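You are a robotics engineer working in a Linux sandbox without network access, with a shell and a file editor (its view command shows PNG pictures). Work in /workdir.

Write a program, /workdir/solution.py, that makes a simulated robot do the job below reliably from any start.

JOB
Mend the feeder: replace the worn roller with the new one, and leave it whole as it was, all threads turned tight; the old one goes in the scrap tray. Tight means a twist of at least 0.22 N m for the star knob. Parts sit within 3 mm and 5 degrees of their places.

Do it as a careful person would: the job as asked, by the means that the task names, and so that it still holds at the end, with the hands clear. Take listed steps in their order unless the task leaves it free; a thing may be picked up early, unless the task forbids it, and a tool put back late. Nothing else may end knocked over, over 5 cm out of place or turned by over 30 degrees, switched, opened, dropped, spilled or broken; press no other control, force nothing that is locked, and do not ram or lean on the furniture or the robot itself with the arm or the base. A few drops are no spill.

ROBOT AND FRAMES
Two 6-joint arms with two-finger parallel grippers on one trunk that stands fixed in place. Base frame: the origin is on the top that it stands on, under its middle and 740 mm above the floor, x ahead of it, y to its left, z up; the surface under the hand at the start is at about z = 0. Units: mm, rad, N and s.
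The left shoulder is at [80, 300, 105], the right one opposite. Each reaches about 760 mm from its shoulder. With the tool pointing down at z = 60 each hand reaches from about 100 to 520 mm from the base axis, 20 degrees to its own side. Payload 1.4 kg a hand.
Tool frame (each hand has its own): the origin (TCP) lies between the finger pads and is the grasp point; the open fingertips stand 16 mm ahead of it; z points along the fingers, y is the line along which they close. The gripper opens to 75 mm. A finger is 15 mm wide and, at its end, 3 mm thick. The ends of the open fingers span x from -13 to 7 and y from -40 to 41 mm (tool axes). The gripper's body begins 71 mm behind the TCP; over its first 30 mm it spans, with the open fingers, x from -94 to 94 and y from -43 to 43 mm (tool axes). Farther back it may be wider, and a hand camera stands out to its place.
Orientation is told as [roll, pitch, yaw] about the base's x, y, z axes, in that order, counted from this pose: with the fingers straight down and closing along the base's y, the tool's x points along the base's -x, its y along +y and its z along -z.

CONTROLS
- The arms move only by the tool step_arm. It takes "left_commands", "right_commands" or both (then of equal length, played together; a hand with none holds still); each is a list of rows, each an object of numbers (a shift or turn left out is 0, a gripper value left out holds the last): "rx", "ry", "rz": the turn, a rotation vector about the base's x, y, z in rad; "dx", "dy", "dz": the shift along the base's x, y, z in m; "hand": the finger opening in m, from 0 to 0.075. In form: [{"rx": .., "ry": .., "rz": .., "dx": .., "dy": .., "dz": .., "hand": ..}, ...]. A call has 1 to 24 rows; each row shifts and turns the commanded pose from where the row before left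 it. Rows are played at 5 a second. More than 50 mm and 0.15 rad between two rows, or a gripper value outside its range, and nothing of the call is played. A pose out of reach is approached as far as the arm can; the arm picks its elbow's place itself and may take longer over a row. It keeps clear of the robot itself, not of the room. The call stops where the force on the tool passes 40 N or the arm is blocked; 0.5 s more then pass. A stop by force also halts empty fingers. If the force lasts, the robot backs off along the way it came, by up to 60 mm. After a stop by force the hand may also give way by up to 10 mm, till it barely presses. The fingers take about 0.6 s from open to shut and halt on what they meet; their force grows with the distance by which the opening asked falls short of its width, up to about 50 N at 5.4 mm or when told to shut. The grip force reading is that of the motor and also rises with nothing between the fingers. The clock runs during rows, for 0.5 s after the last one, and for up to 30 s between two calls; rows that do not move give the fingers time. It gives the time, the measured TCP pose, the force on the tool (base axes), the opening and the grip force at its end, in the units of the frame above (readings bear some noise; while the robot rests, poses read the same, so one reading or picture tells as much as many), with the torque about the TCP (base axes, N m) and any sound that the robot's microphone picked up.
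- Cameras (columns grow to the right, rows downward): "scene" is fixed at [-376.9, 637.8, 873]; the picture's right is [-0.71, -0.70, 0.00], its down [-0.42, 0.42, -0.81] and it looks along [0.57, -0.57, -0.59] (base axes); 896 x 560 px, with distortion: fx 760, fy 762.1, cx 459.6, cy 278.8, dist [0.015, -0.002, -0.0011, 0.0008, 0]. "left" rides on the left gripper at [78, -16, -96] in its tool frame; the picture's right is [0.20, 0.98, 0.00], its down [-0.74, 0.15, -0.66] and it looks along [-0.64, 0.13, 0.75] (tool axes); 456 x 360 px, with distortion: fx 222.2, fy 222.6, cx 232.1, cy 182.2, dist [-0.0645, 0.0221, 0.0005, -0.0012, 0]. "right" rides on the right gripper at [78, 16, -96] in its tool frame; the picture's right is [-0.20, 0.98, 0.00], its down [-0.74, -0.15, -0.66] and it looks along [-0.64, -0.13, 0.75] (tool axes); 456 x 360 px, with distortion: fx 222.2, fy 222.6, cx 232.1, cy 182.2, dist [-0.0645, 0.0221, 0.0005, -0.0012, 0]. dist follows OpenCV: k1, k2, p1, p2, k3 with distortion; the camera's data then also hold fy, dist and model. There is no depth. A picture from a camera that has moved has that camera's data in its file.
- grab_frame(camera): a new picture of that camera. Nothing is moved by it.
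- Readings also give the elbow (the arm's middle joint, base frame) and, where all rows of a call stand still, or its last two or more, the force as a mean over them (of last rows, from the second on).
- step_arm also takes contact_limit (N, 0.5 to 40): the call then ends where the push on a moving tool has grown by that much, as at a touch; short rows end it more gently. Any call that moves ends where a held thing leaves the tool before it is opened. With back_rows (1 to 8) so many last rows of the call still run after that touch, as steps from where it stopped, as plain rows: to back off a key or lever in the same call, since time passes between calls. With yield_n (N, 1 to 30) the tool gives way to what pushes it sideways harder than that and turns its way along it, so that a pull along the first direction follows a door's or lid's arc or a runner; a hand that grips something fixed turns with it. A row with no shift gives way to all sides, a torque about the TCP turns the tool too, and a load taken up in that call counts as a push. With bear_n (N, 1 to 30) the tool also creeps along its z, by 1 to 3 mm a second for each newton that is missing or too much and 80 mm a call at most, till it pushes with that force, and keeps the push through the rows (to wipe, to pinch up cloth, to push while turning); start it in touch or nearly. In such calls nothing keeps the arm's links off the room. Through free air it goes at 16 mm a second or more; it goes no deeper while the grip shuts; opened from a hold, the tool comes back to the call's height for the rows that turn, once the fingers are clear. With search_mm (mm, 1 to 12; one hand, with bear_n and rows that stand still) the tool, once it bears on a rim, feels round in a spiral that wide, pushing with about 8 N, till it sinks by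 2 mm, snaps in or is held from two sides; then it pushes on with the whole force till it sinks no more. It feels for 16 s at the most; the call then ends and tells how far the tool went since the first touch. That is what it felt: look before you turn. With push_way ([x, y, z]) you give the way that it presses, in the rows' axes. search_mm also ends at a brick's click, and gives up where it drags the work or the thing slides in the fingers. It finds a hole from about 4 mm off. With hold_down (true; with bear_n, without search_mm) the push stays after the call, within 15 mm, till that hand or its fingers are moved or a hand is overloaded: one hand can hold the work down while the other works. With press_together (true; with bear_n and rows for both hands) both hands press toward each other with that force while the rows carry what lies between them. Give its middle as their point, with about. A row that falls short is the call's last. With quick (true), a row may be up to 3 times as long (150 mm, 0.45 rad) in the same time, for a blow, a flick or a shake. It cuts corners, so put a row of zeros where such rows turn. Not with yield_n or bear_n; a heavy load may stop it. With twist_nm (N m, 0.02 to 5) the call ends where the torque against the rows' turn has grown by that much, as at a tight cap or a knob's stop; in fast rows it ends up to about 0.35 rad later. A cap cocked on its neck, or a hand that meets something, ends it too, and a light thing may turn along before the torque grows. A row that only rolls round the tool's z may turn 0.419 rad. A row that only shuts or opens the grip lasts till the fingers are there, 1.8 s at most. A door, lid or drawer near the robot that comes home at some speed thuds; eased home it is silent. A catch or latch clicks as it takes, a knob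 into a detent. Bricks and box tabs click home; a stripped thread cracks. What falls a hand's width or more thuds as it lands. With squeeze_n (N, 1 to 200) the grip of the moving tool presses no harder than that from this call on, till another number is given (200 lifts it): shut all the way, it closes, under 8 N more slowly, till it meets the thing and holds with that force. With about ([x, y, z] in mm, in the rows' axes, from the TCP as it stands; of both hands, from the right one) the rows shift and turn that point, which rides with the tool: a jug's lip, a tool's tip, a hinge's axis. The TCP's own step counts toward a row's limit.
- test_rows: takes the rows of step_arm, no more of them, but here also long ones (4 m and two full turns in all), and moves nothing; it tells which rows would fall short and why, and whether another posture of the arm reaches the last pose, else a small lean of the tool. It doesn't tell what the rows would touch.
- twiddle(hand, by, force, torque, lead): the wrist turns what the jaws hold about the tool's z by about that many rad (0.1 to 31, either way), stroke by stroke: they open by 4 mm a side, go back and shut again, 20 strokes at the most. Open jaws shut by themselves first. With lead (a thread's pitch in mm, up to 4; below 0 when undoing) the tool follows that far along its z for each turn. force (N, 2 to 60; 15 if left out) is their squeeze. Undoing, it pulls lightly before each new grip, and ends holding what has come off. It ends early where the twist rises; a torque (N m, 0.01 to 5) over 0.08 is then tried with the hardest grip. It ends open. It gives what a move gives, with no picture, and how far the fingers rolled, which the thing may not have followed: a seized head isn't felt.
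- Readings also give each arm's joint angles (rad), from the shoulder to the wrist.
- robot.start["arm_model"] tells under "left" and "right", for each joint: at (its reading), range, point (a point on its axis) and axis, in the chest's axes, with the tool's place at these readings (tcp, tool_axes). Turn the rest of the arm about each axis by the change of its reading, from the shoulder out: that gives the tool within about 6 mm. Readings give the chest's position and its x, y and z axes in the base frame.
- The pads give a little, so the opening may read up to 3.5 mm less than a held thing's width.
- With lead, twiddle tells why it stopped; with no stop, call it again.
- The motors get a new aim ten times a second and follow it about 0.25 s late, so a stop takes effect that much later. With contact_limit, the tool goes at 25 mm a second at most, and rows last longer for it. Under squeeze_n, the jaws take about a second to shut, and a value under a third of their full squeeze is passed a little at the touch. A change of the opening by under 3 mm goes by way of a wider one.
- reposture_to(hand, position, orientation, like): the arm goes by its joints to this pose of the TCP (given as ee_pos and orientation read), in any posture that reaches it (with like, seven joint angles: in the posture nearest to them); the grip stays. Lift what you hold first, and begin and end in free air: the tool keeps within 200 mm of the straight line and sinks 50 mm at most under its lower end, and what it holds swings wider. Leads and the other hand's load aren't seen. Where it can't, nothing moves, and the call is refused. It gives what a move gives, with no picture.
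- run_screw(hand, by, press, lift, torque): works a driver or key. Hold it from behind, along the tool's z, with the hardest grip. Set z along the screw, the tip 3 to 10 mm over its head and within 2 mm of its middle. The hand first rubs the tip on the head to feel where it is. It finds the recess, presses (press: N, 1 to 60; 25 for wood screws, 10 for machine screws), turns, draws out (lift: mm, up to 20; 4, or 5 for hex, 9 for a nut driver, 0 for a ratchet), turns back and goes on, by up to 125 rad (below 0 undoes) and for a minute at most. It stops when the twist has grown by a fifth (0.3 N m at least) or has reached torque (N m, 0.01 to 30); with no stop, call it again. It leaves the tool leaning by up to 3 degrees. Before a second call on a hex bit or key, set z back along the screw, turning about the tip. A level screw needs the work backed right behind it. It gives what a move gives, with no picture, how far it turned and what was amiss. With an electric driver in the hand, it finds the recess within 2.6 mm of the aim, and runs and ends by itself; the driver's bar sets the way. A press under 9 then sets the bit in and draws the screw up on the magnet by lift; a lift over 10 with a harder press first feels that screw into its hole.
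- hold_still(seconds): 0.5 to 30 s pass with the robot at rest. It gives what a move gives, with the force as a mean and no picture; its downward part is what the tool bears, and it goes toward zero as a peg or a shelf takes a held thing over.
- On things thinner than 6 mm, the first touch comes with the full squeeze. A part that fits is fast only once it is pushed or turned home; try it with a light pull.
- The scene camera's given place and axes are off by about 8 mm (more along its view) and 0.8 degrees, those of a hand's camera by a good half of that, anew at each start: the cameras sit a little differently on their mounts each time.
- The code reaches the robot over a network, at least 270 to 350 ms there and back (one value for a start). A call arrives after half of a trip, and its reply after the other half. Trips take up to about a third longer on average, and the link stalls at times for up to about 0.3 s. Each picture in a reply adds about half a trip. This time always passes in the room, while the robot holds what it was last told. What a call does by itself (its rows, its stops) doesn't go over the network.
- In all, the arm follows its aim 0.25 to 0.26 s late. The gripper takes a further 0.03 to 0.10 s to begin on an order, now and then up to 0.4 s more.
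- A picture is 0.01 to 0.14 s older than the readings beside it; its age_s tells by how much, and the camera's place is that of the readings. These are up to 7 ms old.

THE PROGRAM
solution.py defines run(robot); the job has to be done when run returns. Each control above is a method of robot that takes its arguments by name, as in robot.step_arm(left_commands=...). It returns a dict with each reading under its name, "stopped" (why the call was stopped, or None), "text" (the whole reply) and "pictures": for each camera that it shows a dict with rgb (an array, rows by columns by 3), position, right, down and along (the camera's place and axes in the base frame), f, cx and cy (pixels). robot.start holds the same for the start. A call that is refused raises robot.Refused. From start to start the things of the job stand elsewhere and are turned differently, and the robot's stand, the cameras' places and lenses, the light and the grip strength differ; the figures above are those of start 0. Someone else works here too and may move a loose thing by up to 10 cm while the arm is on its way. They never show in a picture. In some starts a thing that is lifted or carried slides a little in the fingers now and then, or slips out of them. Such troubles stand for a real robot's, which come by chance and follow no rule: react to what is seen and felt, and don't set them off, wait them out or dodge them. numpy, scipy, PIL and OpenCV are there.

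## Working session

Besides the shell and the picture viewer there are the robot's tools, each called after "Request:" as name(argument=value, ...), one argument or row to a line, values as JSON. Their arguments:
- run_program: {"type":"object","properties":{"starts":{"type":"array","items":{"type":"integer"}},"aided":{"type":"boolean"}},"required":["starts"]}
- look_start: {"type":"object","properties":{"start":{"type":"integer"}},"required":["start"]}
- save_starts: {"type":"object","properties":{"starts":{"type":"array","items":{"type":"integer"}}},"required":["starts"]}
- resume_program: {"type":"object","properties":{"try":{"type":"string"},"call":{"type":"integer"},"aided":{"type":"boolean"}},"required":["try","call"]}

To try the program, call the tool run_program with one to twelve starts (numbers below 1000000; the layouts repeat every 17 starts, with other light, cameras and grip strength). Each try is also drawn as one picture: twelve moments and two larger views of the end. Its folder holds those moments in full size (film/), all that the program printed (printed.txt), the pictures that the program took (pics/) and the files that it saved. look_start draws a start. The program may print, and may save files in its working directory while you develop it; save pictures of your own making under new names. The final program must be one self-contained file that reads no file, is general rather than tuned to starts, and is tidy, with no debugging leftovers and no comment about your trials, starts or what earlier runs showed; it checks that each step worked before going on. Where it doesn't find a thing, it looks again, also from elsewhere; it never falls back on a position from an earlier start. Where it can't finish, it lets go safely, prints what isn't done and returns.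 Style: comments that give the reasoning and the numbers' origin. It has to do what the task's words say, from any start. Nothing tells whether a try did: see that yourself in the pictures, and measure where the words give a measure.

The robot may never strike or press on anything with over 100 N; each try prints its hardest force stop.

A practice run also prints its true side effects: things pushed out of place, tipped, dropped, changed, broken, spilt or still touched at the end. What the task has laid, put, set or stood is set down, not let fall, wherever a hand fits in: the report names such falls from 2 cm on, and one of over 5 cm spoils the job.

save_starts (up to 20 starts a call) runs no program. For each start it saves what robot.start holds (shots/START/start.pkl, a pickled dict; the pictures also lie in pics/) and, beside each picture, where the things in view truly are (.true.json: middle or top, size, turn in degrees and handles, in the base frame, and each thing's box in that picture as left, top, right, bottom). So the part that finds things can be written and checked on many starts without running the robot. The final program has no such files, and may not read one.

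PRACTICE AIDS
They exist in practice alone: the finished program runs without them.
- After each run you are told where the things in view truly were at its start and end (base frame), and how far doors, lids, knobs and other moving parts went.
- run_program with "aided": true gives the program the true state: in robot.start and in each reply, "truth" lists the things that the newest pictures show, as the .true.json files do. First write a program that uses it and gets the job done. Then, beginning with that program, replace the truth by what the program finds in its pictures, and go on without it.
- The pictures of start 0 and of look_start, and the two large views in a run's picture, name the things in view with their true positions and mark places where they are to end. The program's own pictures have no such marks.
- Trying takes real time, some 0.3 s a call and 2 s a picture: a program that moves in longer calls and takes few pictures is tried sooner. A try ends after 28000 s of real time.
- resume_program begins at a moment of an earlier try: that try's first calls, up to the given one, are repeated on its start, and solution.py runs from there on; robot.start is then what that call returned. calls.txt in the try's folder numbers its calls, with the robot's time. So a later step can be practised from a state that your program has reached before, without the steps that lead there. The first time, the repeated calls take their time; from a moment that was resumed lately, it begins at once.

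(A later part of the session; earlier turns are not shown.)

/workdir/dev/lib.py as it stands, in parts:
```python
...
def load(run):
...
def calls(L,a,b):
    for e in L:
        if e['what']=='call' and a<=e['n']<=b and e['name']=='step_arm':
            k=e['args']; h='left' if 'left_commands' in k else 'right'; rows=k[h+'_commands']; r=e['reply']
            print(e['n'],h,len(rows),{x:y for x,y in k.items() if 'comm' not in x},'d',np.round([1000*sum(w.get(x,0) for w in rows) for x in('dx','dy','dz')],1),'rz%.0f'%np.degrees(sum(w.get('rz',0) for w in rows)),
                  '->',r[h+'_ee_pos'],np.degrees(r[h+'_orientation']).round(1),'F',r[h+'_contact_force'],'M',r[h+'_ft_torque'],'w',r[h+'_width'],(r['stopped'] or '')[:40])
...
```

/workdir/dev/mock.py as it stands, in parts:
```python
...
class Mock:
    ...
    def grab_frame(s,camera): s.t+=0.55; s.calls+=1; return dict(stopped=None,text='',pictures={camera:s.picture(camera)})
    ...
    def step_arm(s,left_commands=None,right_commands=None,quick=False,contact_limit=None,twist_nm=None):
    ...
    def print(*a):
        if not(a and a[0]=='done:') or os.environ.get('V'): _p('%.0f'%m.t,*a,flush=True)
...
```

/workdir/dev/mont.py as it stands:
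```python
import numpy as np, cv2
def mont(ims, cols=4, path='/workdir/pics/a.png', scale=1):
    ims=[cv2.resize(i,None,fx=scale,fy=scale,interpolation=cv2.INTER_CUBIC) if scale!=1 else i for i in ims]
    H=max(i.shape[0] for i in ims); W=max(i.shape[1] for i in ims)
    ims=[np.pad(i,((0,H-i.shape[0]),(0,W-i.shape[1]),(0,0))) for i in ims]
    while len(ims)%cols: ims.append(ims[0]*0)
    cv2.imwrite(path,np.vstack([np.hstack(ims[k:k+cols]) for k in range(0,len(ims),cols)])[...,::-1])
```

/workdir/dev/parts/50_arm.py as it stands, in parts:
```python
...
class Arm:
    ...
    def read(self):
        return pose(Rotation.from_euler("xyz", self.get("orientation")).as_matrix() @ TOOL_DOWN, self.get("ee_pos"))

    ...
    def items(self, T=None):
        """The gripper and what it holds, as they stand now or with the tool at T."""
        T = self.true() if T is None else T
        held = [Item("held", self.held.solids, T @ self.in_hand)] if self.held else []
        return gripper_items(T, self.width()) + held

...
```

```bash
cd /workdir; cat dev/parts/80_handle.py
```

```text
# ---------------------------------------------------------------- picking and placing

ANY_YAW = np.radians(np.arange(0, 360, 15))
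GENTLY = {"contact_limit": 20}      # N; the joints' friction alone reads as up to 15
SLANTS = (0.78, 0.68, 0.35, 0.0, -0.3, -0.48, -0.58)      # beyond these leans the gripper's body meets the bench


class Target:
    """Where a part is to rest: the place, the yaws allowed, and the height up to which a shaft guides it.
    With lean, it is let go at whatever tilt it has when the tool leans by that much."""

    def __init__(self, place, yaws=ANY_YAW, guided=0.0, lean=None):
        self.place, self.yaws, self.guided, self.lean = place, yaws, guided, lean

    def poses(self, kind, hold):
        """The part's poses there, when the tool has this pose in the part's frame."""
        T = np.eye(4) if self.lean is None else kind.grounded(tool_pose((0, 0, 0), 0, self.lean) @ inv(hold))
        return [upright(self.place, yaw) @ T for yaw in self.yaws]


def seat_of(part):
    return Target(part.seat[:3, 3], [yaw_of(part.seat)] if part.kind is BAR else ANY_YAW, guided=part.entry + 4)


def hold_on(kind, turn, lean, back=0.0):
    """The tool's pose in a part's frame: turned about the part's axis, leaned, and drawn back."""
    return tool_pose([0, 0, kind.grip_height], turn, lean) @ pose(None, -GRIP_POINT - back * UP)


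def opening_for(kind, hold):
    """The part's width between the fingers, and 9 mm on either side."""
    return min(np.ptp(kind.skin @ hold[:3, 1]) + 18, 75)


def outcome(kind, hold, lean):
    """The tilt that a part drops to when it is let go with the tool at a lean, plus the angle that it drops by."""
    tilt = tilt_of(tool_pose((0, 0, 0), 0, lean) @ inv(hold))
    tilt = tilt if kind is KNOB else min(tilt, np.pi - tilt)      # the other parts' ends are alike
    rest = min(kind.tilts, key=lambda rest: abs(rest - tilt))
    return rest + abs(rest - tilt)


class Handler(Scout):
    """Plans grips that suit both ends of a move, and carries parts."""

    # -- planning

    def best_pair(self, arm, kind, pairs, heights, guided, ahead):
        """Of (part's pose, hold) pairs, the one within reach and clear of other things at which the
        wrist is rolled the least. The fingers must close on a level line and lean by 47 degrees at most.
        Planning ahead asks for more room, since the grip will not come out just as planned."""
        gap_left, room = (1.5, 0.06) if ahead else (-2.5, 0.025)

        def roll(tool):
            return abs(wrap(yaw_of(tool) - arm.heading(tool[:3, 3])))

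        for T, hold in sorted(pairs, key=lambda pair: roll(pair[0] @ pair[1]) + np.pi * self.bench.mishaps(pair[0] @ pair[1])):
            tool = T @ hold
            if (tool[2, 2] < -0.68 and abs(tool[2, 1]) < 0.2 and roll(tool) < 2.0 and arm.distance(T[:3, 3]) < 640
                    and self.bench.clearance(heights, apply(tool, arm.skin(opening_for(kind, hold)))) > gap_left
                    and all(arm.reaches(shifted(tool, rise * UP), room) for rise in {0, max(guided - T[2, 3], 0)})
                    and arm.let_near(tool)):
                return T, hold
        return None

    def resting_pose(self, arm, part, hold, target, heights, ahead=False):
        pairs = [(T, hold) for T in target.poses(part.kind, hold)]
        pair = self.best_pair(arm, part.kind, pairs, heights, target.guided, ahead)
        return pair and pair[0]

    def plan(self, part, targets_for, arms, leans=None):
        """An arm and a hold that serve both where a standing part is and at one of that arm's targets."""
        kind, leans = part.kind, leans or (0, 0.09, 0.17, 0.26, 0.35, 0.45)      # a lean gains height
        guided = part.entry + 4 if part.state == "seated" else 0.0
        arms = sorted(arms, key=lambda arm: arm.distance(part.middle()))
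        targets = {arm: targets_for(arm) for arm in arms}
        # A change of hands is worth it where it saves two steps of lean.
        options = sorted([(k + 1.5 * (arm is not self.working), arm, lean, back) for arm in arms
                          for k, lean in enumerate(leans) for back in (0, 3)], key=lambda option: option[0])
        for heights in (self.bench.heights(part, 6), self.bench.heights(part, 3)):
            for _, arm, lean, back in options:
                pairs = [(part.T, hold_on(kind, turn, lean, back)) for turn in np.arange(0, 6.28, max(kind.period, ANY_YAW[1]))]
                while pair := self.best_pair(arm, kind, pairs, heights, guided, True):
                    if any(self.resting_pose(arm, part, pair[1], target, heights, True) is not None for target in targets[arm]):
                        return arm, pair[1]
                    pairs = [other for other in pairs if kind is BAR and other[1] is not pair[1]]
        return None

    def plan_awkward(self, part):
        """Any grip that gets a part out of a tight corner to a free place: at a slant, or off the bar's middle.
        A toppled part is let go with the tool leaning the other way. That turns it by up to 78 degrees, and it
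        drops onto its end; where there is no room for that, it is laid across the arm's heading for next time."""
        kind, axis, options = part.kind, part.T[:3, 2], []
        if abs(axis[2]) > 0.9:
            yaws = yaw_of(part.T) + np.arange(0, 6.28, max(kind.period, ANY_YAW[1]))
        else:
            yaws = np.arctan2(axis[1], axis[0]) + np.arange(0, 6.28, np.pi if kind is KNOB else np.pi / 2)
        middle = kind.grip_height * UP if part.standing() else kind.skin.mean(0)
        slants, offsets = (SLANTS[1:6], range(-120, 121, 20)) if kind is BAR else (SLANTS, [0])
        for yaw, slant, offset, back in product(yaws, slants, offsets, (0, 3, 6)):
            tool = tool_pose(apply(part.T, middle + [offset, 0, 0]), yaw, slant) @ pose(None, -GRIP_POINT - back * UP)
            hold = inv(part.T) @ tool
            tilt, last = min((outcome(kind, hold, lean), lean) for lean in SLANTS)
            options.append((tilt + 0.02 * back + 0.05 * abs(slant) + abs(offset) / 200 + self.bench.mishaps(tool), hold, last))
        spots = {arm: self.bench.spots(part, [arm])[:4] for arm in self.arms}
        for heights in (self.bench.heights(part, 3), self.bench.heights(part, 0)):
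            for _, hold, last in sorted(options, key=lambda option: option[0]):
                for arm in sorted(self.arms, key=lambda arm: arm is not self.working):
                    if self.best_pair(arm, kind, [(part.T, hold)], heights, 0.0, True):
                        targets = (self.sliding(part) if kind is BAR else self.parking(part, [arm]) if part.standing()
                                   else self.slanted(arm, spots[arm], [last]))
                        if any(self.resting_pose(arm, part, hold, target, heights, True) is not None for target in targets):
                            return arm, hold
        return None

    @staticmethod
    def slanted(arm, spots, leans):
        """With the wrist rolled by 75 to 90 degrees, both leans are in reach all over the bench."""
        return [Target(place, arm.heading(place) + np.radians([75, -75, 90, -90]), lean=lean) for lean in leans for place, _ in spots]

    def sliding(self, part):
        return [Target(place, [yaw_of(part.T)]) for place in self.bench.ways_out(part)]

    def parking(self, part, arms):
        return [Target(place, [yaw, yaw + np.pi] if part.kind is BAR else ANY_YAW)
                for place, yaw in self.bench.spots(part, arms)]

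    def fetch(self, part, targets_for, arms=None, leans=None):
        """Gets the part into a hand that can bring it to a target. Where no one grip does that, it is
        first stood up, or handed over on the bench."""
        for arm in self.arms:
            if arm.held:
                self.park(arm)
        for _ in range(8):
            if part.state == "lost":
                self.search(part)
            direct = part.standing() and self.plan(part, targets_for, arms or self.arms, leans)
            upright_plan = direct or part.standing() and self.plan(part, lambda arm: self.parking(part, self.arms), self.arms)
            arm, hold = upright_plan or self.plan_awkward(part) or (None, None)
            if arm is None and self.working is None:
                raise Trouble(f"no hand can get hold of the {part.name}")
            if arm is None:
                self.rest(self.working)      # it may be in the other hand's way
            elif not arm.calibrated:
                self.calibrate(arm)      # its reach is known only then
            elif part.kind is BAR and not upright_plan:
                self.drag(arm, part, hold)
            else:
                self.take(arm, part, hold)
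                if direct:
                    return arm
                self.park(arm, shared=True)
        raise Trouble(f"no grip on the {part.name} suits where it has to go")

    # -- doing

    def steer(self, arm, goal, within, lever=0.0):
        """Small moves till the tool is at the goal; a turn counts as the way it makes at the lever's end."""
        for _ in range(4):
            shift, turn = gap(arm.true(), goal)
            if np.linalg.norm(shift[:2]) + lever * abs(turn[2]) < within and abs(shift[2]) < 1.5:
                return True
            if not arm.move(goal):
                raise Trouble(f"the {arm.side} hand met something")
        return False

    def lower(self, arm, goal):
        if not arm.move(goal, **GENTLY):
            self.check_grip(arm)
            self.bench.met.append(goal)
            raise Trouble(f"the {arm.side} hand met something on its way down")

    def close_on(self, arm, part, hold):
        """Shuts the fingers; the pads give, so they read up to 3.5 mm less than the part's width."""
        off = (inv(arm.true()) @ part.T - inv(hold))[:3, 3] * [1, 0, 1]      # the fingers centre it along y
        arm.grip(0)
        width = np.ptp(part.kind.skin @ hold[:3, 1])
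        if not -6 < arm.width() - width < 5:
            part.state = "lost" if part.state == "loose" else part.state
            raise Trouble(f"the fingers closed to {arm.width():.0f} mm on the {part.name}")
        arm.hold(part, shifted(inv(hold), off), arm.width())

    def grasp(self, arm, part, hold):
        self.travel(arm, part.T @ hold, opening_for(part.kind, hold))
        view = self.look(arm)
        if part.state == "loose" and not self.track(part, view):
            raise Trouble(f"the {part.name} was not where it had been")
        self.lower(arm, shifted(part.T @ hold, 2 * UP))
        view = self.look(arm)
        if part.state == "loose":
            self.confirm(part, view)      # the fingers may hide too much of it by now
        self.steer(arm, part.T @ hold, 1.2, part.kind.size[0] / 2)
        self.close_on(arm, part, hold)

    def drag(self, arm, part, hold):
        """Slides the bar along the bench: gripped near its end and lifted, it would tip in the fingers."""
        heights, targets = self.bench.heights(part, 0), self.sliding(part)
        self.grasp(arm, part, hold)
        poses = (self.resting_pose(arm, part, hold, target, heights) for target in targets)
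        goal = next((T for T in poses if T is not None), part.T)
        arm.press(shifted(arm.true(), (goal - part.T)[:3, 3] * [1, 1, 0]), 10, **GENTLY)
        self.release(arm, "loose")
        self.travel(arm, arm.true())
        self.search(part)

    def take(self, arm, part, hold):
        state = part.state
        self.grasp(arm, part, hold)
        was = part.T
        rise = max(part.entry + 5 - was[2, 3] if state == "seated" else 0, 20)
        lifted = arm.press(shifted(arm.true(), rise * UP), 15, contact_limit=30)
        self.check_grip(arm)
        if not lifted or part.T[2, 3] < was[2, 3] + 5:
            arm.press(was @ inv(arm.in_hand), **GENTLY)
            self.release(arm, "seated" if part.kind is KNOB and was[2, 3] > KNOB_SEAT + 4 else state)      # on its thread still
            part.T = was
            raise Trouble(f"the {part.name} is stuck")
        self.look(arm)

    def release(self, arm, state):
        """Takes the push off first, or the open hand would spring down."""
        part, hold = arm.held, inv(arm.in_hand)
        self.check_grip(arm)
        arm.press(arm.true())
        arm.grip(opening_for(part.kind, hold))
        arm.held, part.state = None, state

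    def carry(self, arm, targets):
        """Goes above the first target that suits the grip; gives it, and the part's pose there."""
        part, hold = arm.held, inv(arm.in_hand)
        for heights in (self.bench.heights(part, margin) for margin in (12, 6, 3, 0)):
            for target in targets:
                T = self.resting_pose(arm, part, hold, target, heights)
                if T is not None and self.bench.route(arm, T @ hold, None):
                    self.travel(arm, T @ hold)
                    return target, T
        raise Trouble(f"the {part.name} cannot be brought to its place with this grip")

    def put(self, arm, T):
        """Lowers the part to rest at T. The last 5 mm lie beyond it: they allow for errors of height."""
        part = arm.held
        self.lower(arm, shifted(T, 8 * UP) @ inv(arm.in_hand))
        arm.press(shifted(T, -5 * UP) @ inv(arm.in_hand), **GENTLY)
        self.check_grip(arm)
        if part.T[2, 3] > T[2, 3] + 6:
            self.bench.met.append(T @ inv(arm.in_hand))
            raise Trouble(f"the {part.name} does not come down to rest")
        self.release(arm, "loose")
        part.T, part.fallen = shifted(T, (part.T[:3, 3] - T[:3, 3]) * [1, 1, 0]), False
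        self.travel(arm, arm.true())
        if tilt_of(T) > 0.01:
            self.search(part)      # it has dropped to some rest
        else:
            self.track(part, self.look(arm))

    def set_down(self, arm, targets):
        part = arm.held
        for _ in range(3):
            target, T = self.carry(arm, targets)
            self.look(arm)
            if self.bench.fits(self.bench.elbow_room(part), part.kind, target.place, yaw_of(T), gap=18):
                return self.put(arm, T)
            targets = [other for other in targets if np.linalg.norm(other.place - target.place) > 60]
        raise Trouble(f"there is no free place for the {part.name}")

    def park(self, arm, shared=False):
        """Sets the held part down at a free place; shared prefers one that both arms reach."""
        part, hold = arm.held, inv(arm.in_hand)
        targets = (self.parking(part, self.arms) if shared else []) + self.parking(part, [arm])
        if part.kind is not BAR:
            leans = sorted(SLANTS, key=lambda lean: outcome(part.kind, hold, lean))
            targets += self.slanted(arm, self.bench.spots(part, [arm])[:5], leans)
        self.set_down(arm, targets)

    def line_up(self, arm, T):
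        """Holds the part 3 mm over its shaft or stud, till a picture shows it on the axis."""
        part = arm.held
        over = shifted(T, (part.entry + 3 - T[2, 3]) * UP)
        for _ in range(5):
            view = self.look(arm)
            if np.linalg.norm(rotvec(arm.in_hand[:3, :3].T @ arm.taken_as[:3, :3])) > 0.07:
                raise Trouble(f"the {part.name} has turned in the fingers")
            shift, turn = gap(part.T, over)
            miss = np.linalg.norm(shift[:2]) + part.kind.size[0] / 2 * abs(turn[2])
            if view.fixed and miss < 1.2 and abs(shift[2]) < 2:
                break
            self.steer(arm, over @ inv(arm.in_hand), 0.9, part.kind.size[0] / 2)
        arm.anchor()

    def feel_around(self, arm, T):
        """Pushes toward T along a spiral 3 mm wide, twisting a little for the bar's two ends. Friction holds
        the part off its command, so the spiral is shifted by as much as it stands off the axis."""
        centre = shifted(T, np.clip((T - arm.true() @ arm.in_hand)[:3, 3], -3, 3) * [1, 1, 0])
        twists = [np.r_[3 * np.sqrt(k / 23) * rot(0.9 * k * UP)[:, 0], 0.012 * np.sin(0.55 * k) * UP] for k in range(1, 24)]
        poses = [twist_pose(twist, T[:3, 3]) @ centre for twist in twists] + [T]
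        arm.drive([(arm.as_read(part_at @ inv(arm.in_hand)), None) for part_at in poses])

    def push_to(self, arm, T, z, beyond):
        """Pushes the part down its axis to a height, feeling around if it stops short. The arm is a
        spring of 0.8 N/mm, so the way beyond sets the force."""
        goal = shifted(T, (z - beyond - T[2, 3]) * UP)
        arm.press(goal @ inv(arm.in_hand), **GENTLY)
        self.check_grip(arm)
        if arm.held.T[2, 3] > z + 2.5:
            self.feel_around(arm, shifted(T, (max(z - beyond, arm.held.T[2, 3] - 10) - T[2, 3]) * UP))
            arm.press(goal @ inv(arm.in_hand), **GENTLY)
            self.check_grip(arm)
        return arm.held.T[2, 3] <= z + 2.5

    def insert(self, arm):
        """Slides the held part down its shaft or studs onto its seat, and lets go of it there."""
        part = arm.held
        _, T = self.carry(arm, [seat_of(part)])
        for _ in range(3):
            self.line_up(arm, T)
            if self.push_to(arm, T, part.entry - 6, 2) and self.push_to(arm, T, T[2, 3], 6):
                self.release(arm, "seated")
                part.T, part.fallen = T, False
                return
            arm.press(shifted(T, (part.entry + 6 - T[2, 3]) * UP) @ inv(arm.in_hand), 15, contact_limit=30)
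        raise Trouble(f"the {part.name} does not go onto its seat")
```

```bash
cd /workdir/dev; cat lib.py; python3 - <<'E'
exec(open('lib.py').read())
L=load('026_start31')
calls(L,156,166)
E
```

```text
import glob,time,pickle,json,sys
sys.path.insert(0,'/workdir/dev')
for _f in sorted(glob.glob('/workdir/dev/parts/*.py')): exec(compile(open(_f).read(),_f,'exec'))
from mont import *
np.set_printoptions(precision=2,suppress=True,linewidth=200)
_bench={}
def mkview(pic,key=None):
    v=View(pic); raw=log_colour(v.rgb); b=bench_colour(v,raw)
    if b is None: b=_bench[key]
    _bench[key]=b; v.colour=(raw-b).astype(np.float32); v.bench=b; return v
def thing(truth,name,near=None):
    c=[t for t in truth if t['name']==name and 'centre' in t]
    if near is not None: c.sort(key=lambda t:np.linalg.norm(np.array(t['centre'])[:2]-np.array(near)[:2]))
    return c[0] if c else None
def draw(v,targets,items,k=1,gamma=0.7):
    a=cv2.resize((255*(v.rgb/255.)**gamma).astype('uint8'),None,fx=k,fy=k,interpolation=cv2.INTER_CUBIC)
    e=visible_edges(v,targets,items,2.5) if targets else None
    if e is not None:
        off,found=find_edges(v,e[1],e[2],e[3],2)
        for u,g in zip(e[1],found&(np.abs(off)<1)): cv2.circle(a,tuple(((u+0.5)*k-0.5).round().astype(int).tolist()),0 if k<3 else 1,(0,255,0) if g else (255,0,0),-1)
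    return a
LAY={0:((370,-50),(387,272),(395,-341)),1:((370,50),(203,98),(246,-147)),2:((370,300),(324,503),(226,122)),3:((270,300),(126,509),(193,38)),4:((320,250),(202,508),(166,39)),5:((370,50),(357,286),(206,-167)),6:((370,250),(350,496),(300,-91)),7:((370,50),(242,107),(255,-141)),8:((320,300),(211,426),(223,20)),9:((320,300),(134,441),(155,48)),10:((370,50),(354,341),(209,-226)),11:((320,200),(255,461),(275,-47)),12:((320,250),(201,410),(319,-23)),13:((370,150),(215,49),(223,-136)),14:((370,50),(273,200),(416,-234)),15:((370,150),(196,204),(293,-160)),16:((370,200),(236,478),(264,-119))}
def load(run):
    f=open(f'/workdir/runs/{run}/log.pkl','rb'); L=[]
    try:
        while True: L.append(pickle.load(f))
    except EOFError: pass
    pic=None
    for e in L:
        if e['what']=='call' and e['name']=='grab_frame': pic=e['reply']['pictures']; tr=e['reply'].get('truth')
        if e['what']=='look': e['pic']=pic[e['side']]; e['truth']=tr
    return L
def look_at(L,n):
    e=[e for e in L if e['what']=='look' and e['n']==n][0]; v=mkview(e['pic'],e['side']); v.T=e['T']
    items=[Item('feeder',FRAME,e['frame'])]+[Item('held' if st=='held' else nm,globals()[k].solids,T) for nm,k,st,T in e['parts'] if st!='lost']
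    return e,v,items,gripper_items(e['tool'],e['width'])
def calls(L,a,b):
    for e in L:
        if e['what']=='call' and a<=e['n']<=b and e['name']=='step_arm':
            k=e['args']; h='left' if 'left_commands' in k else 'right'; rows=k[h+'_commands']; r=e['reply']
            print(e['n'],h,len(rows),{x:y for x,y in k.items() if 'comm' not in x},'d',np.round([1000*sum(w.get(x,0) for w in rows) for x in('dx','dy','dz')],1),'rz%.0f'%np.degrees(sum(w.get('rz',0) for w in rows)),
                  '->',r[h+'_ee_pos'],np.degrees(r[h+'_orientation']).round(1),'F',r[h+'_contact_force'],'M',r[h+'_ft_torque'],'w',r[h+'_width'],(r['stopped'] or '')[:40])
def state(run,n):
    "the job as the wrapper pickled it, without a robot"
    KINDS={k:v for k,v in globals().items() if isinstance(v,Kind)}
    SH={**KINDS,**{k+'.solids':v.solids for k,v in KINDS.items()},'FRAME':FRAME,'robot':None}
    class Un(pickle.Unpickler):
        def persistent_load(s,k): return SH[k]
        def find_class(s,m,k): return globals()[k] if m=='sol' else super().find_class(m,k)
    SH['first']=Un(open(f'/workdir/runs/{run}/first.pkl','rb')).load()
    job=Job.__new__(Job); job.__dict__.update(Un(open(f'/workdir/runs/{run}/state_{n}.pkl','rb')).load()[1]); return job
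def view_at(job,L,n):
    "picture n of the log, as the job would have had it"
    c=[e for e in L if e['what']=='call' and e['n']<=n]; job.link.reading=[e for e in c if e['name']!='grab_frame'][-1]['reply']
    cam=c[-1]['args']['camera']; v=job.link.view(cam,c[-1]['reply']['pictures'][cam])
    if cam=='scene': v.robot=job.own_parts(); return job.trued(v)
    e=[e for e in L if e['what']=='look' and e['n']==n][0]; a=job.arms[cam=='right']; a.errors=e['errors']; a.last_fix=a.read(); v.T=e['T']; v.robot=job.own_parts(); return v
156 left 1 {} d [ 4.2 -0.8  8.4] rz0 -> [365.1, 39.3, 141.4] [-3.8  2.5 69.6] F [0.7, 0.5, -3.4] M [0.0, 0.0, 0.03] w 47.1 
158 left 3 {'contact_limit': 20} d [ -2.8   2.7 -15.5] rz0 -> [364.8, 40.3, 134.2] [-4.1  2.7 69.8] F [0.2, 0.1, -0.7] M [-0.06, -0.05, 0.0] w 47.1 
159 left 15 {'contact_limit': 20} d [ -0.8  -0.  -77.5] rz0 -> [364.4, 39.9, 101.3] [-6.   5.7 71.6] F [0.4, -0.4, -0.7] M [0.26, 0.71, -0.05] w 47.1 stopped in row 15 (left hand): the force
160 left 24 {} d [  1.   -0.8 -12.2] rz-2 -> [364.9, 39.4, 98.4] [-4.2  3.6 69.1] F [-2.4, 4.4, 2.0] M [-0.39, 0.09, -0.05] w 47.1 
161 left 7 {'contact_limit': 20} d [ -2.5   1.4 -35.4] rz0 -> [364.6, 39.7, 98.0] [-5.6  4.5 69.3] F [0.2, 1.2, 0.1] M [0.03, 0.53, -0.09] w 47.1 stopped in row 7 (left hand): the force 
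162 left 4 {'contact_limit': 30} d [ 1.  -0.3 44.8] rz0 -> [366.0, 41.1, 99.9] [ 0.  -1.3 68.7] F [-11.0, 5.2, -20.4] M [-0.87, -1.54, 0.1] w 47.4 
164 left 3 {} d [-1.4  2.2 48.2] rz2 -> [366.2, 40.6, 98.7] [-0.1 -1.8 68.3] F [-0.1, 0.1, -0.9] M [-0.42, -0.65, 0.02] w 47.4 stopped in row 3 (left hand): the force 
166 left 22 {} d [-210.9   65.2   -4.4] rz-134 -> [159.1, 106.5, 96.9] [ -1.5  -5.4 -63.5] F [3.6, -4.0, 0.1] M [-0.02, 0.05, 0.06] w 47.6 
```

```bash
cd /workdir/dev; python3 - <<'E'
exec(open('lib.py').read())
L=load('026_start31')
for e in L:
    if e['what']=='look' and 150<=e['n']<=196:
        h=[T for nm,k,st,T in e['parts'] if st=='held']
        print(e['n'],'tool',e['tool'][:3,3],np.degrees(e['tool'][:2,2]), 'part', (h[0][:3,3],np.degrees(h[0][:2,2])) if h else None, 'frame',e['frame'][:3,3],np.degrees(e['frame'][:2,2]))
calls(L,183,196)
for e in L:
    if e['what']=='call' and (153<=e['n']<=166 or 183<=e['n']<=196) and e['name']=='step_arm': print(e['n'],np.array(e['reply']['left_joint angles']).round(3).tolist())
E
```

```text
152 tool [276.19 196.73  58.35] [0.15 0.24] part (array([276.34, 198.01,  20.23]), array([-0.02, -0.47])) frame [372.92  50.24   0.  ] [0. 0.]
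154 tool [375.25  53.3  144.6 ] [-0.4   1.22] part (array([374.3 ,  53.39, 106.41]), array([ 0.35, -1.11])) frame [372.92  50.24   0.  ] [0. 0.]
157 tool [373.86  49.84 136.43] [0.26 0.17] part (array([373.36,  49.22,  98.16]), array([-0.29,  0.02])) frame [372.92  50.24   0.  ] [0. 0.]
163 tool [374.22  50.26  94.21] [-1.78  4.93] part (array([372.13,  51.13,  56.58]), array([ 2.36, -2.66])) frame [372.92  50.24   0.  ] [0. 0.]
167 tool [166.55 122.86  94.73] [ 0.98 -1.08] part (array([165.08, 126.02,  55.9 ]), array([ 2.81, -4.81])) frame [372.92  50.24   0.  ] [0. 0.]
173 tool [160.93 119.55  72.87] [ 3.29 -6.42] part None frame [372.92  50.24   0.  ] [0. 0.]
176 tool [159.04 119.72  70.54] [-0.26 -0.04] part None frame [372.92  50.24   0.  ] [0. 0.]
178 tool [160.25 122.09  39.52] [-0.06  0.51] part None frame [372.92  50.24   0.  ] [0. 0.]
182 tool [162.22 119.98  52.33] [ 0.32 -0.4 ] part (array([162.92, 119.65,  16.72]), array([-0.13,  0.15])) frame [372.92  50.24   0.  ] [0. 0.]
184 tool [371.63  48.31 141.07] [-0.22  0.52] part (array([371.11,  49.33, 105.25]), array([ 0.27, -0.34])) frame [372.92  50.24   0.  ] [0. 0.]
186 tool [372.69  50.35 132.99] [-0.46  0.62] part (array([372.05,  51.43,  97.16]), array([ 0.51, -0.42])) frame [372.92  50.24   0.  ] [0. 0.]
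190 tool [374.32  50.24 134.54] [0.3  0.16] part (array([374.14,  51.  ,  98.73]), array([-0.25,  0.06])) frame [372.92  50.24   0.  ] [0. 0.]
192 tool [373.84  50.24 134.72] [0.09 0.25] part (array([373.52,  51.06,  98.9 ]), array([-0.05, -0.04])) frame [372.92  50.24   0.  ] [0. 0.]
183 left 20 {} d [211.9 -64.   88.6] rz131 -> [364.1, 38.7, 146.1] [-3.2  2.3 69.9] F [-1.9, 0.7, -0.7] M [0.0, 0.0, -0.04] w 47.1 
185 left 1 {} d [-0.4  2.4 -4.7] rz-0 -> [365.5, 40.5, 138.1] [-3.   2.3 69.9] F [2.5, -1.5, -0.8] M [0.01, -0.01, 0.0] w 47.1 
187 left 1 {} d [ 0.8 -1.   1. ] rz1 -> [365.9, 39.0, 136.2] [-3.3  2.3 70. ] F [0.3, 0.6, -0.2] M [-0.06, 0.01, -0.08] w 47.1 
188 left 1 {} d [ 1.1 -0.2  6.9] rz-0 -> [367.1, 41.0, 139.6] [-3.8  2.5 70.2] F [1.7, -1.4, -0.4] M [0.03, -0.06, 0.02] w 47.1 
189 left 1 {} d [-1.7 -3.4 -6.9] rz-0 -> [366.2, 39.1, 139.6] [-3.8  2.6 70. ] F [-4.0, 2.3, -2.8] M [-0.01, -0.04, -0.01] w 47.1 
191 left 1 {} d [-1.1 -0.8 -0.8] rz-0 -> [365.4, 38.8, 139.8] [-3.6  2.6 70. ] F [-3.3, 2.6, -4.0] M [-0.05, -0.03, -0.04] w 47.1 
193 left 3 {'contact_limit': 20} d [-2.4  0.6 -9.5] rz-0 -> [364.5, 37.9, 127.7] [-3.4  2.6 69.9] F [4.1, -1.7, -0.3] M [-0.01, 0.06, -0.04] w 47.1 
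194 left 15 {'contact_limit': 20} d [ -0.8   0.7 -77.5] rz0 -> [364.9, 38.2, 62.1] [-4.1  2.7 70.1] F [3.5, -1.0, 3.8] M [0.16, 0.08, 0.03] w 47.1 
195 left 2 {} d [-0.4  0.3 11.5] rz0 -> [363.9, 37.3, 63.1] [-4.5  2.8 70. ] F [6.2, -4.2, 0.0] M [0.04, 0.11, -0.09] w 47.1 
196 left 1 {} d [0. 0. 0.] rz0 -> [363.4, 37.4, 63.0] [-4.3  2.9 70.1] F [1.9, -1.8, 0.5] M [0.01, -0.06, 0.01] w 66.0 
153 [0.583, 0.412, 0.0, 1.236, 1.438, 1.552, 1.81]
155 [0.588, 0.398, 0.0, 1.307, 1.377, 1.538, 1.808]
156 [0.59, 0.389, 0.0, 1.302, 1.375, 1.543, 1.806]
158 [0.586, 0.377, 0.0, 1.351, 1.335, 1.541, 1.806]
159 [0.572, 0.325, 0.0, 1.567, 1.124, 1.501, 1.831]
160 [0.581, 0.374, 0.0, 1.499, 1.183, 1.525, 1.791]
161 [0.576, 0.346, 0.0, 1.546, 1.138, 1.515, 1.792]
162 [0.604, 0.463, 0.0, 1.349, 1.335, 1.593, 1.805]
164 [0.609, 0.468, 0.0, 1.346, 1.335, 1.602, 1.801]
166 [1.082, -0.12, 0.0, 2.039, 1.131, 1.541, -0.026]
183 [0.593, 0.4, 0.0, 1.269, 1.408, 1.546, 1.815]
185 [0.586, 0.398, 0.0, 1.302, 1.381, 1.545, 1.808]
187 [0.59, 0.398, 0.0, 1.311, 1.367, 1.546, 1.813]
188 [0.583, 0.389, 0.0, 1.311, 1.367, 1.543, 1.81]
189 [0.588, 0.391, 0.0, 1.309, 1.368, 1.543, 1.812]
191 [0.59, 0.391, 0.0, 1.307, 1.372, 1.543, 1.813]
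193 [0.592, 0.391, 0.0, 1.356, 1.328, 1.541, 1.813]
194 [0.592, 0.394, 0.0, 1.613, 1.052, 1.543, 1.819]
195 [0.595, 0.387, 0.0, 1.618, 1.047, 1.543, 1.82]
196 [0.593, 0.387, 0.0, 1.62, 1.049, 1.541, 1.82]
```

```bash
cd /workdir; grep -c "feel_around" runs/0{15,17,24,25,26}_*/trace.txt; grep -H "feel_around\|STOP\|push_to.*False" runs/0{24,25,26}_*/trace.txt | grep -v "torque" | cut -c1-170
```

```text
runs/015_start25/trace.txt:1
runs/015_start26/trace.txt:0
runs/015_start27/trace.txt:0
runs/015_start28/trace.txt:0
runs/017_start26/trace.txt:0
runs/017_start27/trace.txt:0
runs/017_start28/trace.txt:0
runs/017_start29/trace.txt:1
runs/025_start31/trace.txt:5
runs/025_start34/trace.txt:0
runs/025_start35/trace.txt:0
runs/025_start39/trace.txt:0
runs/026_start27/trace.txt:0
runs/026_start31/trace.txt:1
runs/026_start40/trace.txt:0
runs/026_start41/trace.txt:0
runs/025_start31/trace.txt:433 #180    feel_around left <[372.6, 49.9, 87.0] y-15 t0> -> None  
runs/025_start31/trace.txt:434 #181    push_to left <[372.6, 49.9, 22.0] y-15 t0> 89.00 2 -> False  
runs/025_start31/trace.txt:451 #192    feel_around left <[372.6, 49.9, 87.0] y-15 t0> -> None  
runs/025_start31/trace.txt:452 #193    push_to left <[372.6, 49.9, 22.0] y-15 t0> 89.00 2 -> False  
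runs/025_start31/trace.txt:461 #197    feel_around left <[372.6, 49.9, 87.0] y-15 t0> -> None  
runs/025_start31/trace.txt:462 #198    push_to left <[372.6, 49.9, 22.0] y-15 t0> 89.00 2 -> False  
runs/025_start31/trace.txt:505 #226    feel_around left <[372.6, 49.9, 87.0] y-15 t0> -> None  
runs/025_start31/trace.txt:506 #227    push_to left <[372.6, 49.9, 22.0] y-15 t0> 89.00 2 -> False  
runs/025_start31/trace.txt:518 #234    feel_around left <[372.6, 49.9, 87.0] y-15 t0> -> None  
runs/025_start31/trace.txt:519 #235    push_to left <[372.6, 49.9, 22.0] y-15 t0> 89.00 2 -> False  
runs/026_start31/trace.txt:413 #159    STOP stopped in row 15 (left hand): the force on the tool changed by as much as was asked; the commanded pose now lies on the row's
runs/026_start31/trace.txt:419 #160    feel_around left <[372.9, 50.2, 47.3] y150 t0> -> None  
runs/026_start31/trace.txt:421 #161    STOP stopped in row 7 (left hand): the force on the tool changed by as much as was asked; the commanded pose now lies on the row's 
runs/026_start31/trace.txt:421 #161    push_to left <[372.9, 50.2, 22.0] y150 t0> 22.00 6 -> False  
runs/026_start31/trace.txt:426 #164    STOP stopped in row 3 (left hand): the force on the tool passed its limit at 40 N (the readings are from after the stop); the commagrep: runs/024_*/trace.txt: No such file or directory
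grep: runs/024_*/trace.txt: No such file or directory
```

```bash
cd /workdir; sed -n 155,168p runs/026_start31/calls.txt | cut -c1-250; cd dev; python3 - <<'E'
exec(open('lib.py').read())
L=load('026_start31')
for e in L:
    if e['what']=='call' and e['n'] in (159,160,161,162,164): print(e['n'],e['reply']['text'][:900]); print([ {k:round(v,4) for k,v in r.items()} for r in e['args']['left_commands'][:3]]);print()
E
cat parts/30_model.py
```

```text
155 405.5 s step_arm
156 406.6 s step_arm
157 406.9 s grab_frame
158 408.8 s step_arm
159 413.1 s step_arm
160 418.8 s step_arm
161 421.4 s step_arm
162 424.0 s step_arm
163 424.3 s grab_frame
164 426.2 s step_arm
165 426.6 s test_rows
166 432.4 s step_arm
167 432.7 s grab_frame
168 437.0 s step_arm
159 t: 413.1
left_ee_pos: [364.4, 39.9, 101.3]
left_orientation: [-0.105, 0.099, 1.25]
left_contact_force: [0.4, -0.4, -0.7]
left_ft_torque: [0.26, 0.71, -0.05]
left_width: 47.1
left_finger_force: 60.2
left_joint angles: [0.572, 0.325, 0.0, 1.567, 1.124, 1.501, 1.831]
left_elbow: [148.1, 244.0, 355.0]
right_ee_pos: [166.5, -482.8, 176.3]
right_orientation: [-0.047, -0.005, -0.996]
right_contact_force: [1.0, -0.1, -0.3]
right_ft_torque: [-0.02, 0.0, -0.03]
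right_width: 66.0
right_finger_force: 0.1
right_joint angles: [-1.005, -0.052, 0.0, 1.672, 1.515, 1.618, -0.009]
right_elbow: [63.0, -305.1, 368.8]
left joints allow a turn about the tool's z of: [4.014, -0.175]
chest position: [-0.0, -0.1, 105.0]
chest axes: [[1.0, 0.0, 0.0], [0.0, 1.0, 0.0], [0.0, 0.0, 1.0]]
stopped in row 15 (left hand): the force on the tool changed by as much as was asked; the commanded pose now lies on the row's line,
[{'dx': -0.0, 'dy': -0.0, 'dz': -0.0048, 'rx': 0.0, 'ry': -0.0, 'rz': 0.0002}, {'dx': -0.0, 'dy': -0.0, 'dz': -0.0047, 'rx': 0.0, 'ry': -0.0, 'rz': 0.0001}, {'dx': -0.0, 'dy': -0.0, 'dz': -0.0047, 'rx': 0.0, 'ry': -0.0, 'rz': 0.0001}]

160 t: 418.8
left_ee_pos: [364.9, 39.4, 98.4]
left_orientation: [-0.073, 0.063, 1.206]
left_contact_force: [-2.4, 4.4, 2.0]
left_ft_torque: [-0.39, 0.09, -0.05]
left_width: 47.1
left_finger_force: 59.8
left_joint angles: [0.581, 0.374, 0.0, 1.499, 1.183, 1.525, 1.791]
left_elbow: [157.1, 236.0, 351.1]
right_ee_pos: [166.5, -482.8, 176.3]
right_orientation: [-0.047, -0.007, -0.997]
right_contact_force: [0.3, 0.1, 0.5]
right_ft_torque: [-0.01, 0.02, 0.01]
right_width: 66.0
right_finger_force: 0.0
right_joint angles: [-1.005, -0.052, 0.0, 1.672, 1.515, 1.618, -0.009]
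right_elbow: [63.0, -305.1, 368.8]
left joints allow a turn about the tool's z of: [4.014, -0.175]
chest position: [-0.0, -0.1, 105.0]
chest axes: [[1.0, 0.0, 0.0], [0.0, 1.0, 0.0], [0.0, 0.0, 1.0]]
[{'dx': 0.0005, 'dy': 0.0028, 'dz': -0.0122, 'rx': 0.071, 'ry': 0.0249, 'rz': -0.0333}, {'dx': -0.0034, 'dy': 0.0023, 'dz': 0.0022, 'rx': -0.0016, 'ry': -0.001, 'rz': 0.011}, {'dx': -0.0008, 'dy': -0.0004, 'dz': 0.0, 'rx': -0.0002, 'ry': 0.0002, 'rz': 0.0013}]

161 t: 421.4
left_ee_pos: [364.6, 39.7, 98.0]
left_orientation: [-0.098, 0.079, 1.21]
left_contact_force: [0.2, 1.2, 0.1]
left_ft_torque: [0.03, 0.53, -0.09]
left_width: 47.1
left_finger_force: 59.7
left_joint angles: [0.576, 0.346, 0.0, 1.546, 1.138, 1.515, 1.792]
left_elbow: [151.9, 240.0, 352.9]
right_ee_pos: [166.6, -482.7, 176.3]
right_orientation: [-0.047, -0.007, -0.995]
right_contact_force: [-0.1, 0.9, -1.1]
right_ft_torque: [0.0, 0.01, 0.06]
right_width: 66.0
right_finger_force: 0.0
right_joint angles: [-1.005, -0.052, 0.0, 1.672, 1.515, 1.618, -0.009]
right_elbow: [63.0, -305.1, 368.8]
left joints allow a turn about the tool's z of: [4.014, -0.175]
chest position: [-0.0, -0.1, 105.0]
chest axes: [[1.0, 0.0, 0.0], [0.0, 1.0, 0.0], [0.0, 0.0, 1.0]]
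stopped in row 7 (left hand): the force on the tool changed by as much as was asked; the commanded pose now lies on the row's line, as fa
[{'dx': -0.002, 'dy': 0.0013, 'dz': -0.0085, 'rx': 0.0047, 'ry': 0.0069, 'rz': 0.0001}, {'dx': -0.0001, 'dy': 0.0, 'dz': -0.0045, 'rx': 0.0, 'ry': 0.0, 'rz': 0.0001}, {'dx': -0.0001, 'dy': 0.0, 'dz': -0.0045, 'rx': 0.0, 'ry': 0.0, 'rz': 0.0001}]

162 t: 424.0
left_ee_pos: [366.0, 41.1, 99.9]
left_orientation: [0.0, -0.023, 1.199]
left_contact_force: [-11.0, 5.2, -20.4]
left_ft_torque: [-0.87, -1.54, 0.1]
left_width: 47.4
left_finger_force: 60.0
left_joint angles: [0.604, 0.463, 0.0, 1.349, 1.335, 1.593, 1.805]
left_elbow: [172.8, 222.1, 341.0]
right_ee_pos: [166.6, -482.7, 176.3]
right_orientation: [-0.047, -0.007, -0.995]
right_contact_force: [-0.1, -1.2, -0.3]
right_ft_torque: [0.03, 0.01, 0.0]
right_width: 66.0
right_finger_force: 0.1
right_joint angles: [-1.005, -0.052, 0.0, 1.672, 1.515, 1.618, -0.009]
right_elbow: [63.0, -305.1, 368.8]
left joints allow a turn about the tool's z of: [1.222, -0.175]
chest position: [-0.0, -0.1, 105.0]
chest axes: [[1.0, 0.0, -0.0002], [0.0, 1.0, -0.0001], [0.0002, 0.0001, 1.0]]
[{'dx': 0.0008, 'dy': -0.0008, 'dz': 0.0102, 'rx': 0.0159, 'ry': 0.0079, 'rz': 0.0024}, {'dx': 0.0001, 'dy': 0.0002, 'dz': 0.0115, 'rx': 0.0113, 'ry': 0.0055, 'rz': 0.0012}, {'dx': 0.0001, 'dy': 0.0002, 'dz': 0.0115, 'rx': 0.0113, 'ry': 0.0055, 'rz': 0.0012}]

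164 t: 426.2
left_ee_pos: [366.2, 40.6, 98.7]
left_orientation: [-0.002, -0.031, 1.192]
left_contact_force: [-0.1, 0.1, -0.9]
left_ft_torque: [-0.42, -0.65, 0.02]
left_width: 47.4
left_finger_force: 59.4
left_joint angles: [0.609, 0.468, 0.0, 1.346, 1.335, 1.602, 1.801]
left_elbow: [173.9, 221.1, 341.1]
right_ee_pos: [166.6, -482.7, 176.3]
right_orientation: [-0.047, -0.007, -0.995]
right_contact_force: [0.2, 0.2, -0.7]
right_ft_torque: [0.04, -0.01, 0.0]
right_width: 66.0
right_finger_force: 0.1
right_joint angles: [-1.005, -0.052, 0.0, 1.672, 1.515, 1.618, -0.009]
right_elbow: [63.0, -305.1, 368.8]
left joints allow a turn about the tool's z of: [4.014, -0.175]
chest position: [-0.0, -0.1, 105.0]
chest axes: [[1.0, 0.0, 0.0], [0.0, 1.0, 0.0], [0.0, 0.0, 1.0]]
stops so far: 1, the hardest at 40 N
stopped in row 3 (left hand): the force on the tool passed its limit at 40 N (the readings are 
[{'dx': -0.0002, 'dy': 0.0013, 'dz': 0.0206, 'rx': -0.0304, 'ry': -0.0244, 'rz': 0.0131}, {'dx': -0.0004, 'dy': 0.0003, 'dz': 0.0138, 'rx': -0.0159, 'ry': -0.0138, 'rz': 0.0084}, {'dx': -0.0008, 'dy': 0.0006, 'dz': 0.0138, 'rx': -0.024, 'ry': -0.0234, 'rz': 0.0083}]


# ---------------------------------------------------------------- shapes

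class Solid:
    """A convex body of one material; the parts are unions of these."""

    def __init__(self, points, material):
        hull = ConvexHull(points)
        self.points = np.asarray(points, float)[hull.vertices]
        self.planes = hull.equations[np.unique(np.round(hull.equations, 3), axis=0, return_index=True)[1]]
        self.middle = (self.points.min(0) + self.points.max(0)) / 2
        self.radius = np.linalg.norm(self.points - self.middle, axis=1).max()
        self.material = material

    def hit(self, origin, rays):
        """How far each unit ray goes till it enters the body; inf if it misses."""
        result = np.full(len(rays), np.inf)
        to = self.middle - origin
        near = np.flatnonzero(to @ to - (rays @ to) ** 2 < self.radius ** 2)
        if len(near):
            rate = rays[near] @ self.planes[:, :3].T
            rate[np.abs(rate) < 1e-9] = 1e-9
            t = -(self.planes[:, :3] @ origin + self.planes[:, 3]) / rate
            enter = np.where(rate < 0, t, -np.inf).max(1)
            leave = np.where(rate > 0, t, np.inf).min(1)
            result[near] = np.where((enter <= leave) & (enter > 0), enter, np.inf)
        return result


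def turned(profile, material, at=(0, 0), sides=32, phase=0.0):
    """A body of revolution about an upright axis, from its (radius, height) pairs."""
    angles = phase + np.arange(sides) * 2 * np.pi / sides
    return Solid([[at[0] + r * np.cos(a), at[1] + r * np.sin(a), z] for r, z in profile for a in angles], material)


def rod(radius, low, high, material, at=(0, 0), bevel=0.0, sides=32):
    profile = [(radius, low + bevel), (radius, high - bevel)]
    if bevel:
        profile += [(radius - bevel, low), (radius - bevel, high)]
    return turned(profile, material, at, sides)


def block(low, high, material, bevel=0.0):
    low, high = np.array(low, float), np.array(high, float)
    points = []
    for corner in np.ndindex(2, 2, 2):
        inward = bevel * (1 - 2 * np.array(corner))
        for axis in range(3):
            points.append(np.where(corner, high, low) + inward * (np.arange(3) != axis))
    return Solid(points, material)


def corners(solids):
    return np.vstack([solid.points for solid in solids])


def skin(solids, step=9.0):
    """Points all over the solids: their corners and, on those with few corners, lines between them."""
    lines = [np.linspace(a, b, int(np.linalg.norm(b - a) / step) + 2) for solid in solids if len(solid.points) <= 8
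             for a, b in combinations(solid.points, 2)]
    return np.unique(np.round(np.vstack(lines + [corners(solids)]) * 2) / 2, axis=0)


class Item:
    """A thing's solids and its pose."""

    def __init__(self, name, solids, T):
        self.name, self.solids, self.T = name, solids, T


class Kind:
    """A sort of part. It is gripped along its y, grip_height over its underside, and looks the same
    after a turn by period. rests are the tilts (rad, about its x) at which it can lie on a level."""

    def __init__(self, solids, period, rests=(0.0,), grip_height=None):
        self.solids, self.period, self.grip_height = solids, period, grip_height
        self.material, self.skin = solids[0].material, skin(solids)
        self.size = np.ptp(self.skin, axis=0)
        self.middle = np.array([0, 0, self.size[2] / 2])
        self.tilts, self.rests = rests, [self.grounded(pose(rot([tilt, 0, 0]))) for tilt in rests]

    def footing(self, T):
        """The point under its middle that is as high as its lowest point."""
        return np.r_[apply(T, self.middle)[:2], apply(T, self.skin)[:, 2].min()]

    def grounded(self, T):
        return shifted(T, -self.footing(T))

    def lying(self, rest, step):
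        """Its poses in one of its rests around the origin, turned in steps of about this size."""
        period = self.period if abs(rest[2, 2]) > 0.99 else 2 * np.pi
        for yaw in np.linspace(-period / 2, period / 2, max(int(period / step), 1), endpoint=False):
            yield upright((0, 0, 0), yaw if period > step else 0.0) @ rest


# The feeder's own frame: origin on the bench under the middle shaft, y along the bar, the label
# toward -x. All sizes (mm) are measured on the parts from close pictures.
SHAFTS, STUDS = (-60.0, 0.0, 60.0), (-115.0, 115.0)
ROLLER_SEAT, COLLAR_SEAT, BAR_SEAT, KNOB_SEAT = 22.0, 64.0, 83.0, 97.0
PLATE_TOP, SHAFT_TOP, STUD_TOP = 16.3, 95.0, 107.5
PITCH, THREAD_TOP = 1.25, 105.0      # M8; a knob takes the thread with its underside at this height
ROLLER_STOPS = (ROLLER_SEAT, SHAFT_TOP)

FRAME = [block([-49.8, -144.4, 0], [49.8, 144.4, PLATE_TOP], "green", 2.7),
         block([-47.2, -50, 16], [-32.9, 50, 16.5], "white")]
FRAME += [turned([(6.2, 16), (6.2, 20.7)], "black", (x, y), 6) for x in (-35.9, 35.9) for y in (-134, 134)]
FRAME += [rod(9.8, 16, BAR_SEAT, "steel", (0, y)) for y in STUDS]
FRAME += [rod(4, BAR_SEAT, STUD_TOP, "steel", (0, y), 0.7, 16) for y in STUDS]
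FRAME += [rod(5, 16, SHAFT_TOP, "steel", (0, y), 1.3, 16) for y in SHAFTS]

# The loose parts have their origin in the middle of their underside. A grip height leaves the finger
# tips, 6 mm below it, clear of what the part stands on. A knob on its side may lean on its hub, at 64 degrees.
HUB = [rod(13, 0.0, 0.3, "white"), rod(13, 41.9, 42.2, "white"), rod(6, -0.1, 0.3, "black"), rod(6, 42, 42.3, "black")]
HOLES = [rod(5.5 if x in SHAFTS else 4.8, -0.05, 14.05, "black", (x, 0), sides=20) for x in SHAFTS + STUDS]
LOBES = [rod(6.5, 13, 26, "black", (12.5 * np.cos(a), 12.5 * np.sin(a)), 1.5, 16) for a in np.arange(6) * np.pi / 3]
ROUND = 1e-3
ROLLER = Kind([rod(23.9, 0.1, 42.1, "blue", bevel=1.75)] + HUB, ROUND, (0, np.pi / 2), 27)
WORN = Kind([turned([(r, 21.1 + end * z) for r, z in ((21.8, 0), (23.9, 14), (23.9, 19.2), (22.2, 21))], "worn")
             for end in (1, -1)] + HUB, ROUND, (0, np.pi / 2), 27)
COLLAR = Kind([rod(12, 0, 18, "brass")], ROUND, (0, np.pi / 2), 10)
BAR = Kind([block([-135, -16, 0], [135, 16, 14], "alu")] + HOLES, np.pi, (0,), 9)
KNOB = Kind([rod(10, 0, 13, "black"), rod(15, 13, 26, "black", bevel=1.5, sides=18)] + LOBES,
            np.pi / 3, (0, np.pi, np.radians(64), np.pi / 2), 14)
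TRAY_FLOOR = 4.0
TRAY = Kind([block([-65, -65, 0], [65, 65, TRAY_FLOOR], "red")]
            + [block([-65, a, 0], [65, a + 4, 35], "red") for a in (-65, 61)]
            + [block([a, -65, 0], [a + 4, 65, 35], "red") for a in (-65, 61)], np.pi / 2)

# Where each part sits in the feeder's frame, and the whole feeder as one body to search for.
ROLLER_SEATS = [upright([0, y, ROLLER_SEAT]) for y in SHAFTS]
COLLAR_SEATS = [upright([0, y, COLLAR_SEAT]) for y in SHAFTS]
BAR_SEATS = [upright([0, 0, BAR_SEAT], np.pi / 2)]
KNOB_SEATS = [upright([0, y, KNOB_SEAT], np.pi / 2) for y in STUDS]
FEEDER = Kind(FRAME + [Solid(apply(seat, solid.points), solid.material) for kind, seats in (
    (ROLLER, ROLLER_SEATS), (COLLAR, COLLAR_SEATS), (BAR, BAR_SEATS), (KNOB, KNOB_SEATS))
    for seat in seats for solid in kind.solids[:2]], np.pi)

# The left hand's fingers as its camera sees them, measured at several openings: from the root along
# the outer edge to the tip and back along the inner edge, y counted from the pad's face. The right
# hand is its mirror image.
FINGER_LINES = {
    -1: np.array([[7.2, -24.6, -56.9], [6.9, -6.4, -12.7], [6.3, -1.9, 15.0], [5.0, 0.7, 15.5],
                  [-8.7, 0.8, 12.3], [-59.1, -2.3, -41.6]]),
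    1: np.array([[7.5, 22.4, -52.7], [7.1, 6.2, -12.4], [6.7, 1.7, 14.4], [4.3, 0.1, 16.5],
                 [-6.8, -0.4, 15.2], [-59.2, 3.0, -41.5]]),
}
# One finger and the gripper's body, a little too large, for what they hide.
FINGER = {side: [Solid(np.array([[8, -1, 17], [8, 4, 17], [-10, -1, 17], [-10, 4, 17], [8, -1, -13], [8, 8, -13],
                                 [-37, 0, -13]]) * [1, side, 1], "black"),
                 Solid(np.array([[8, -1, -13], [8, 8, -13], [-37, 0, -13], [8, 27, -57], [8, 27, -75], [8, 0, -75],
                                 [-78, 1, -57], [-78, 27, -57]]) * [1, side, 1], "black")] for side in (-1, 1)}
PALM = [block([-90, -66, -95], [14, 66, -65], "black")]


# An arm's foot plate, the post between the arms, and the corners of a ball as thick as their joints.
FOOT_PLATE = [block([-30, -102, 0], [46, 102, 1], "black")]
POST = Item("robot", [rod(45, 0, 100, "black", sides=12)], np.eye(4))
BALL = 45 * unit(np.vstack([np.eye(3), -np.eye(3), np.array(list(np.ndindex(2, 2, 2))) - 0.5]))
RIDING = ("robot", "held")      # the names of the items that move with a hand's camera


def gripper_items(T, width):
    return [Item("robot", PALM, T)] + [Item("robot", FINGER[s], T @ pose(None, [0, s * width / 2, 0])) for s in (-1, 1)]


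GRIP_POINT = np.array([0.0, 0.0, 10.0])      # in the tool frame, 6 mm short of the finger tips
FINGER_SKIN = {side: skin(FINGER[side]) for side in (-1, 1)}
# The body as the robot's data give it, up to where only the camera's stalk goes on, and the fingers'
# rail, which hangs 22 mm lower on the far side.
BODY_SKIN = np.hstack([np.mgrid[-94:16:12j, -45:45:10j, -101:-71:2j].reshape(3, -1),
                       np.mgrid[-96:-68:5j, -46:46:13j, -49:-49:1j].reshape(3, -1)]).T
```

```bash
cd /workdir; cat > solution.py <<'E'
import numpy as np
def show(tag,r):
    print(tag,r['left_ee_pos'],np.degrees(r['left_orientation']).round(1),'F',r['left_contact_force'],'M',r['left_ft_torque'],'w',r['left_width'],r['left_finger_force'],(r['stopped'] or '')[:30], 't',r['t'])
def run(robot):
    show('start',robot.start)
    show('soft',robot.step_arm(left_commands=[{'hand':0.0}],squeeze_n=6))
    for k in range(3):
        show('down',robot.step_arm(left_commands=[{'dz':-0.005}]*3,contact_limit=20))
    show('hard',robot.step_arm(left_commands=[{'hand':0.0}],squeeze_n=200))
    r=robot.grab_frame(camera='left'); print([t for t in r['truth'] if t['name']=='new roller'])
E
```

```text
(no output)
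```

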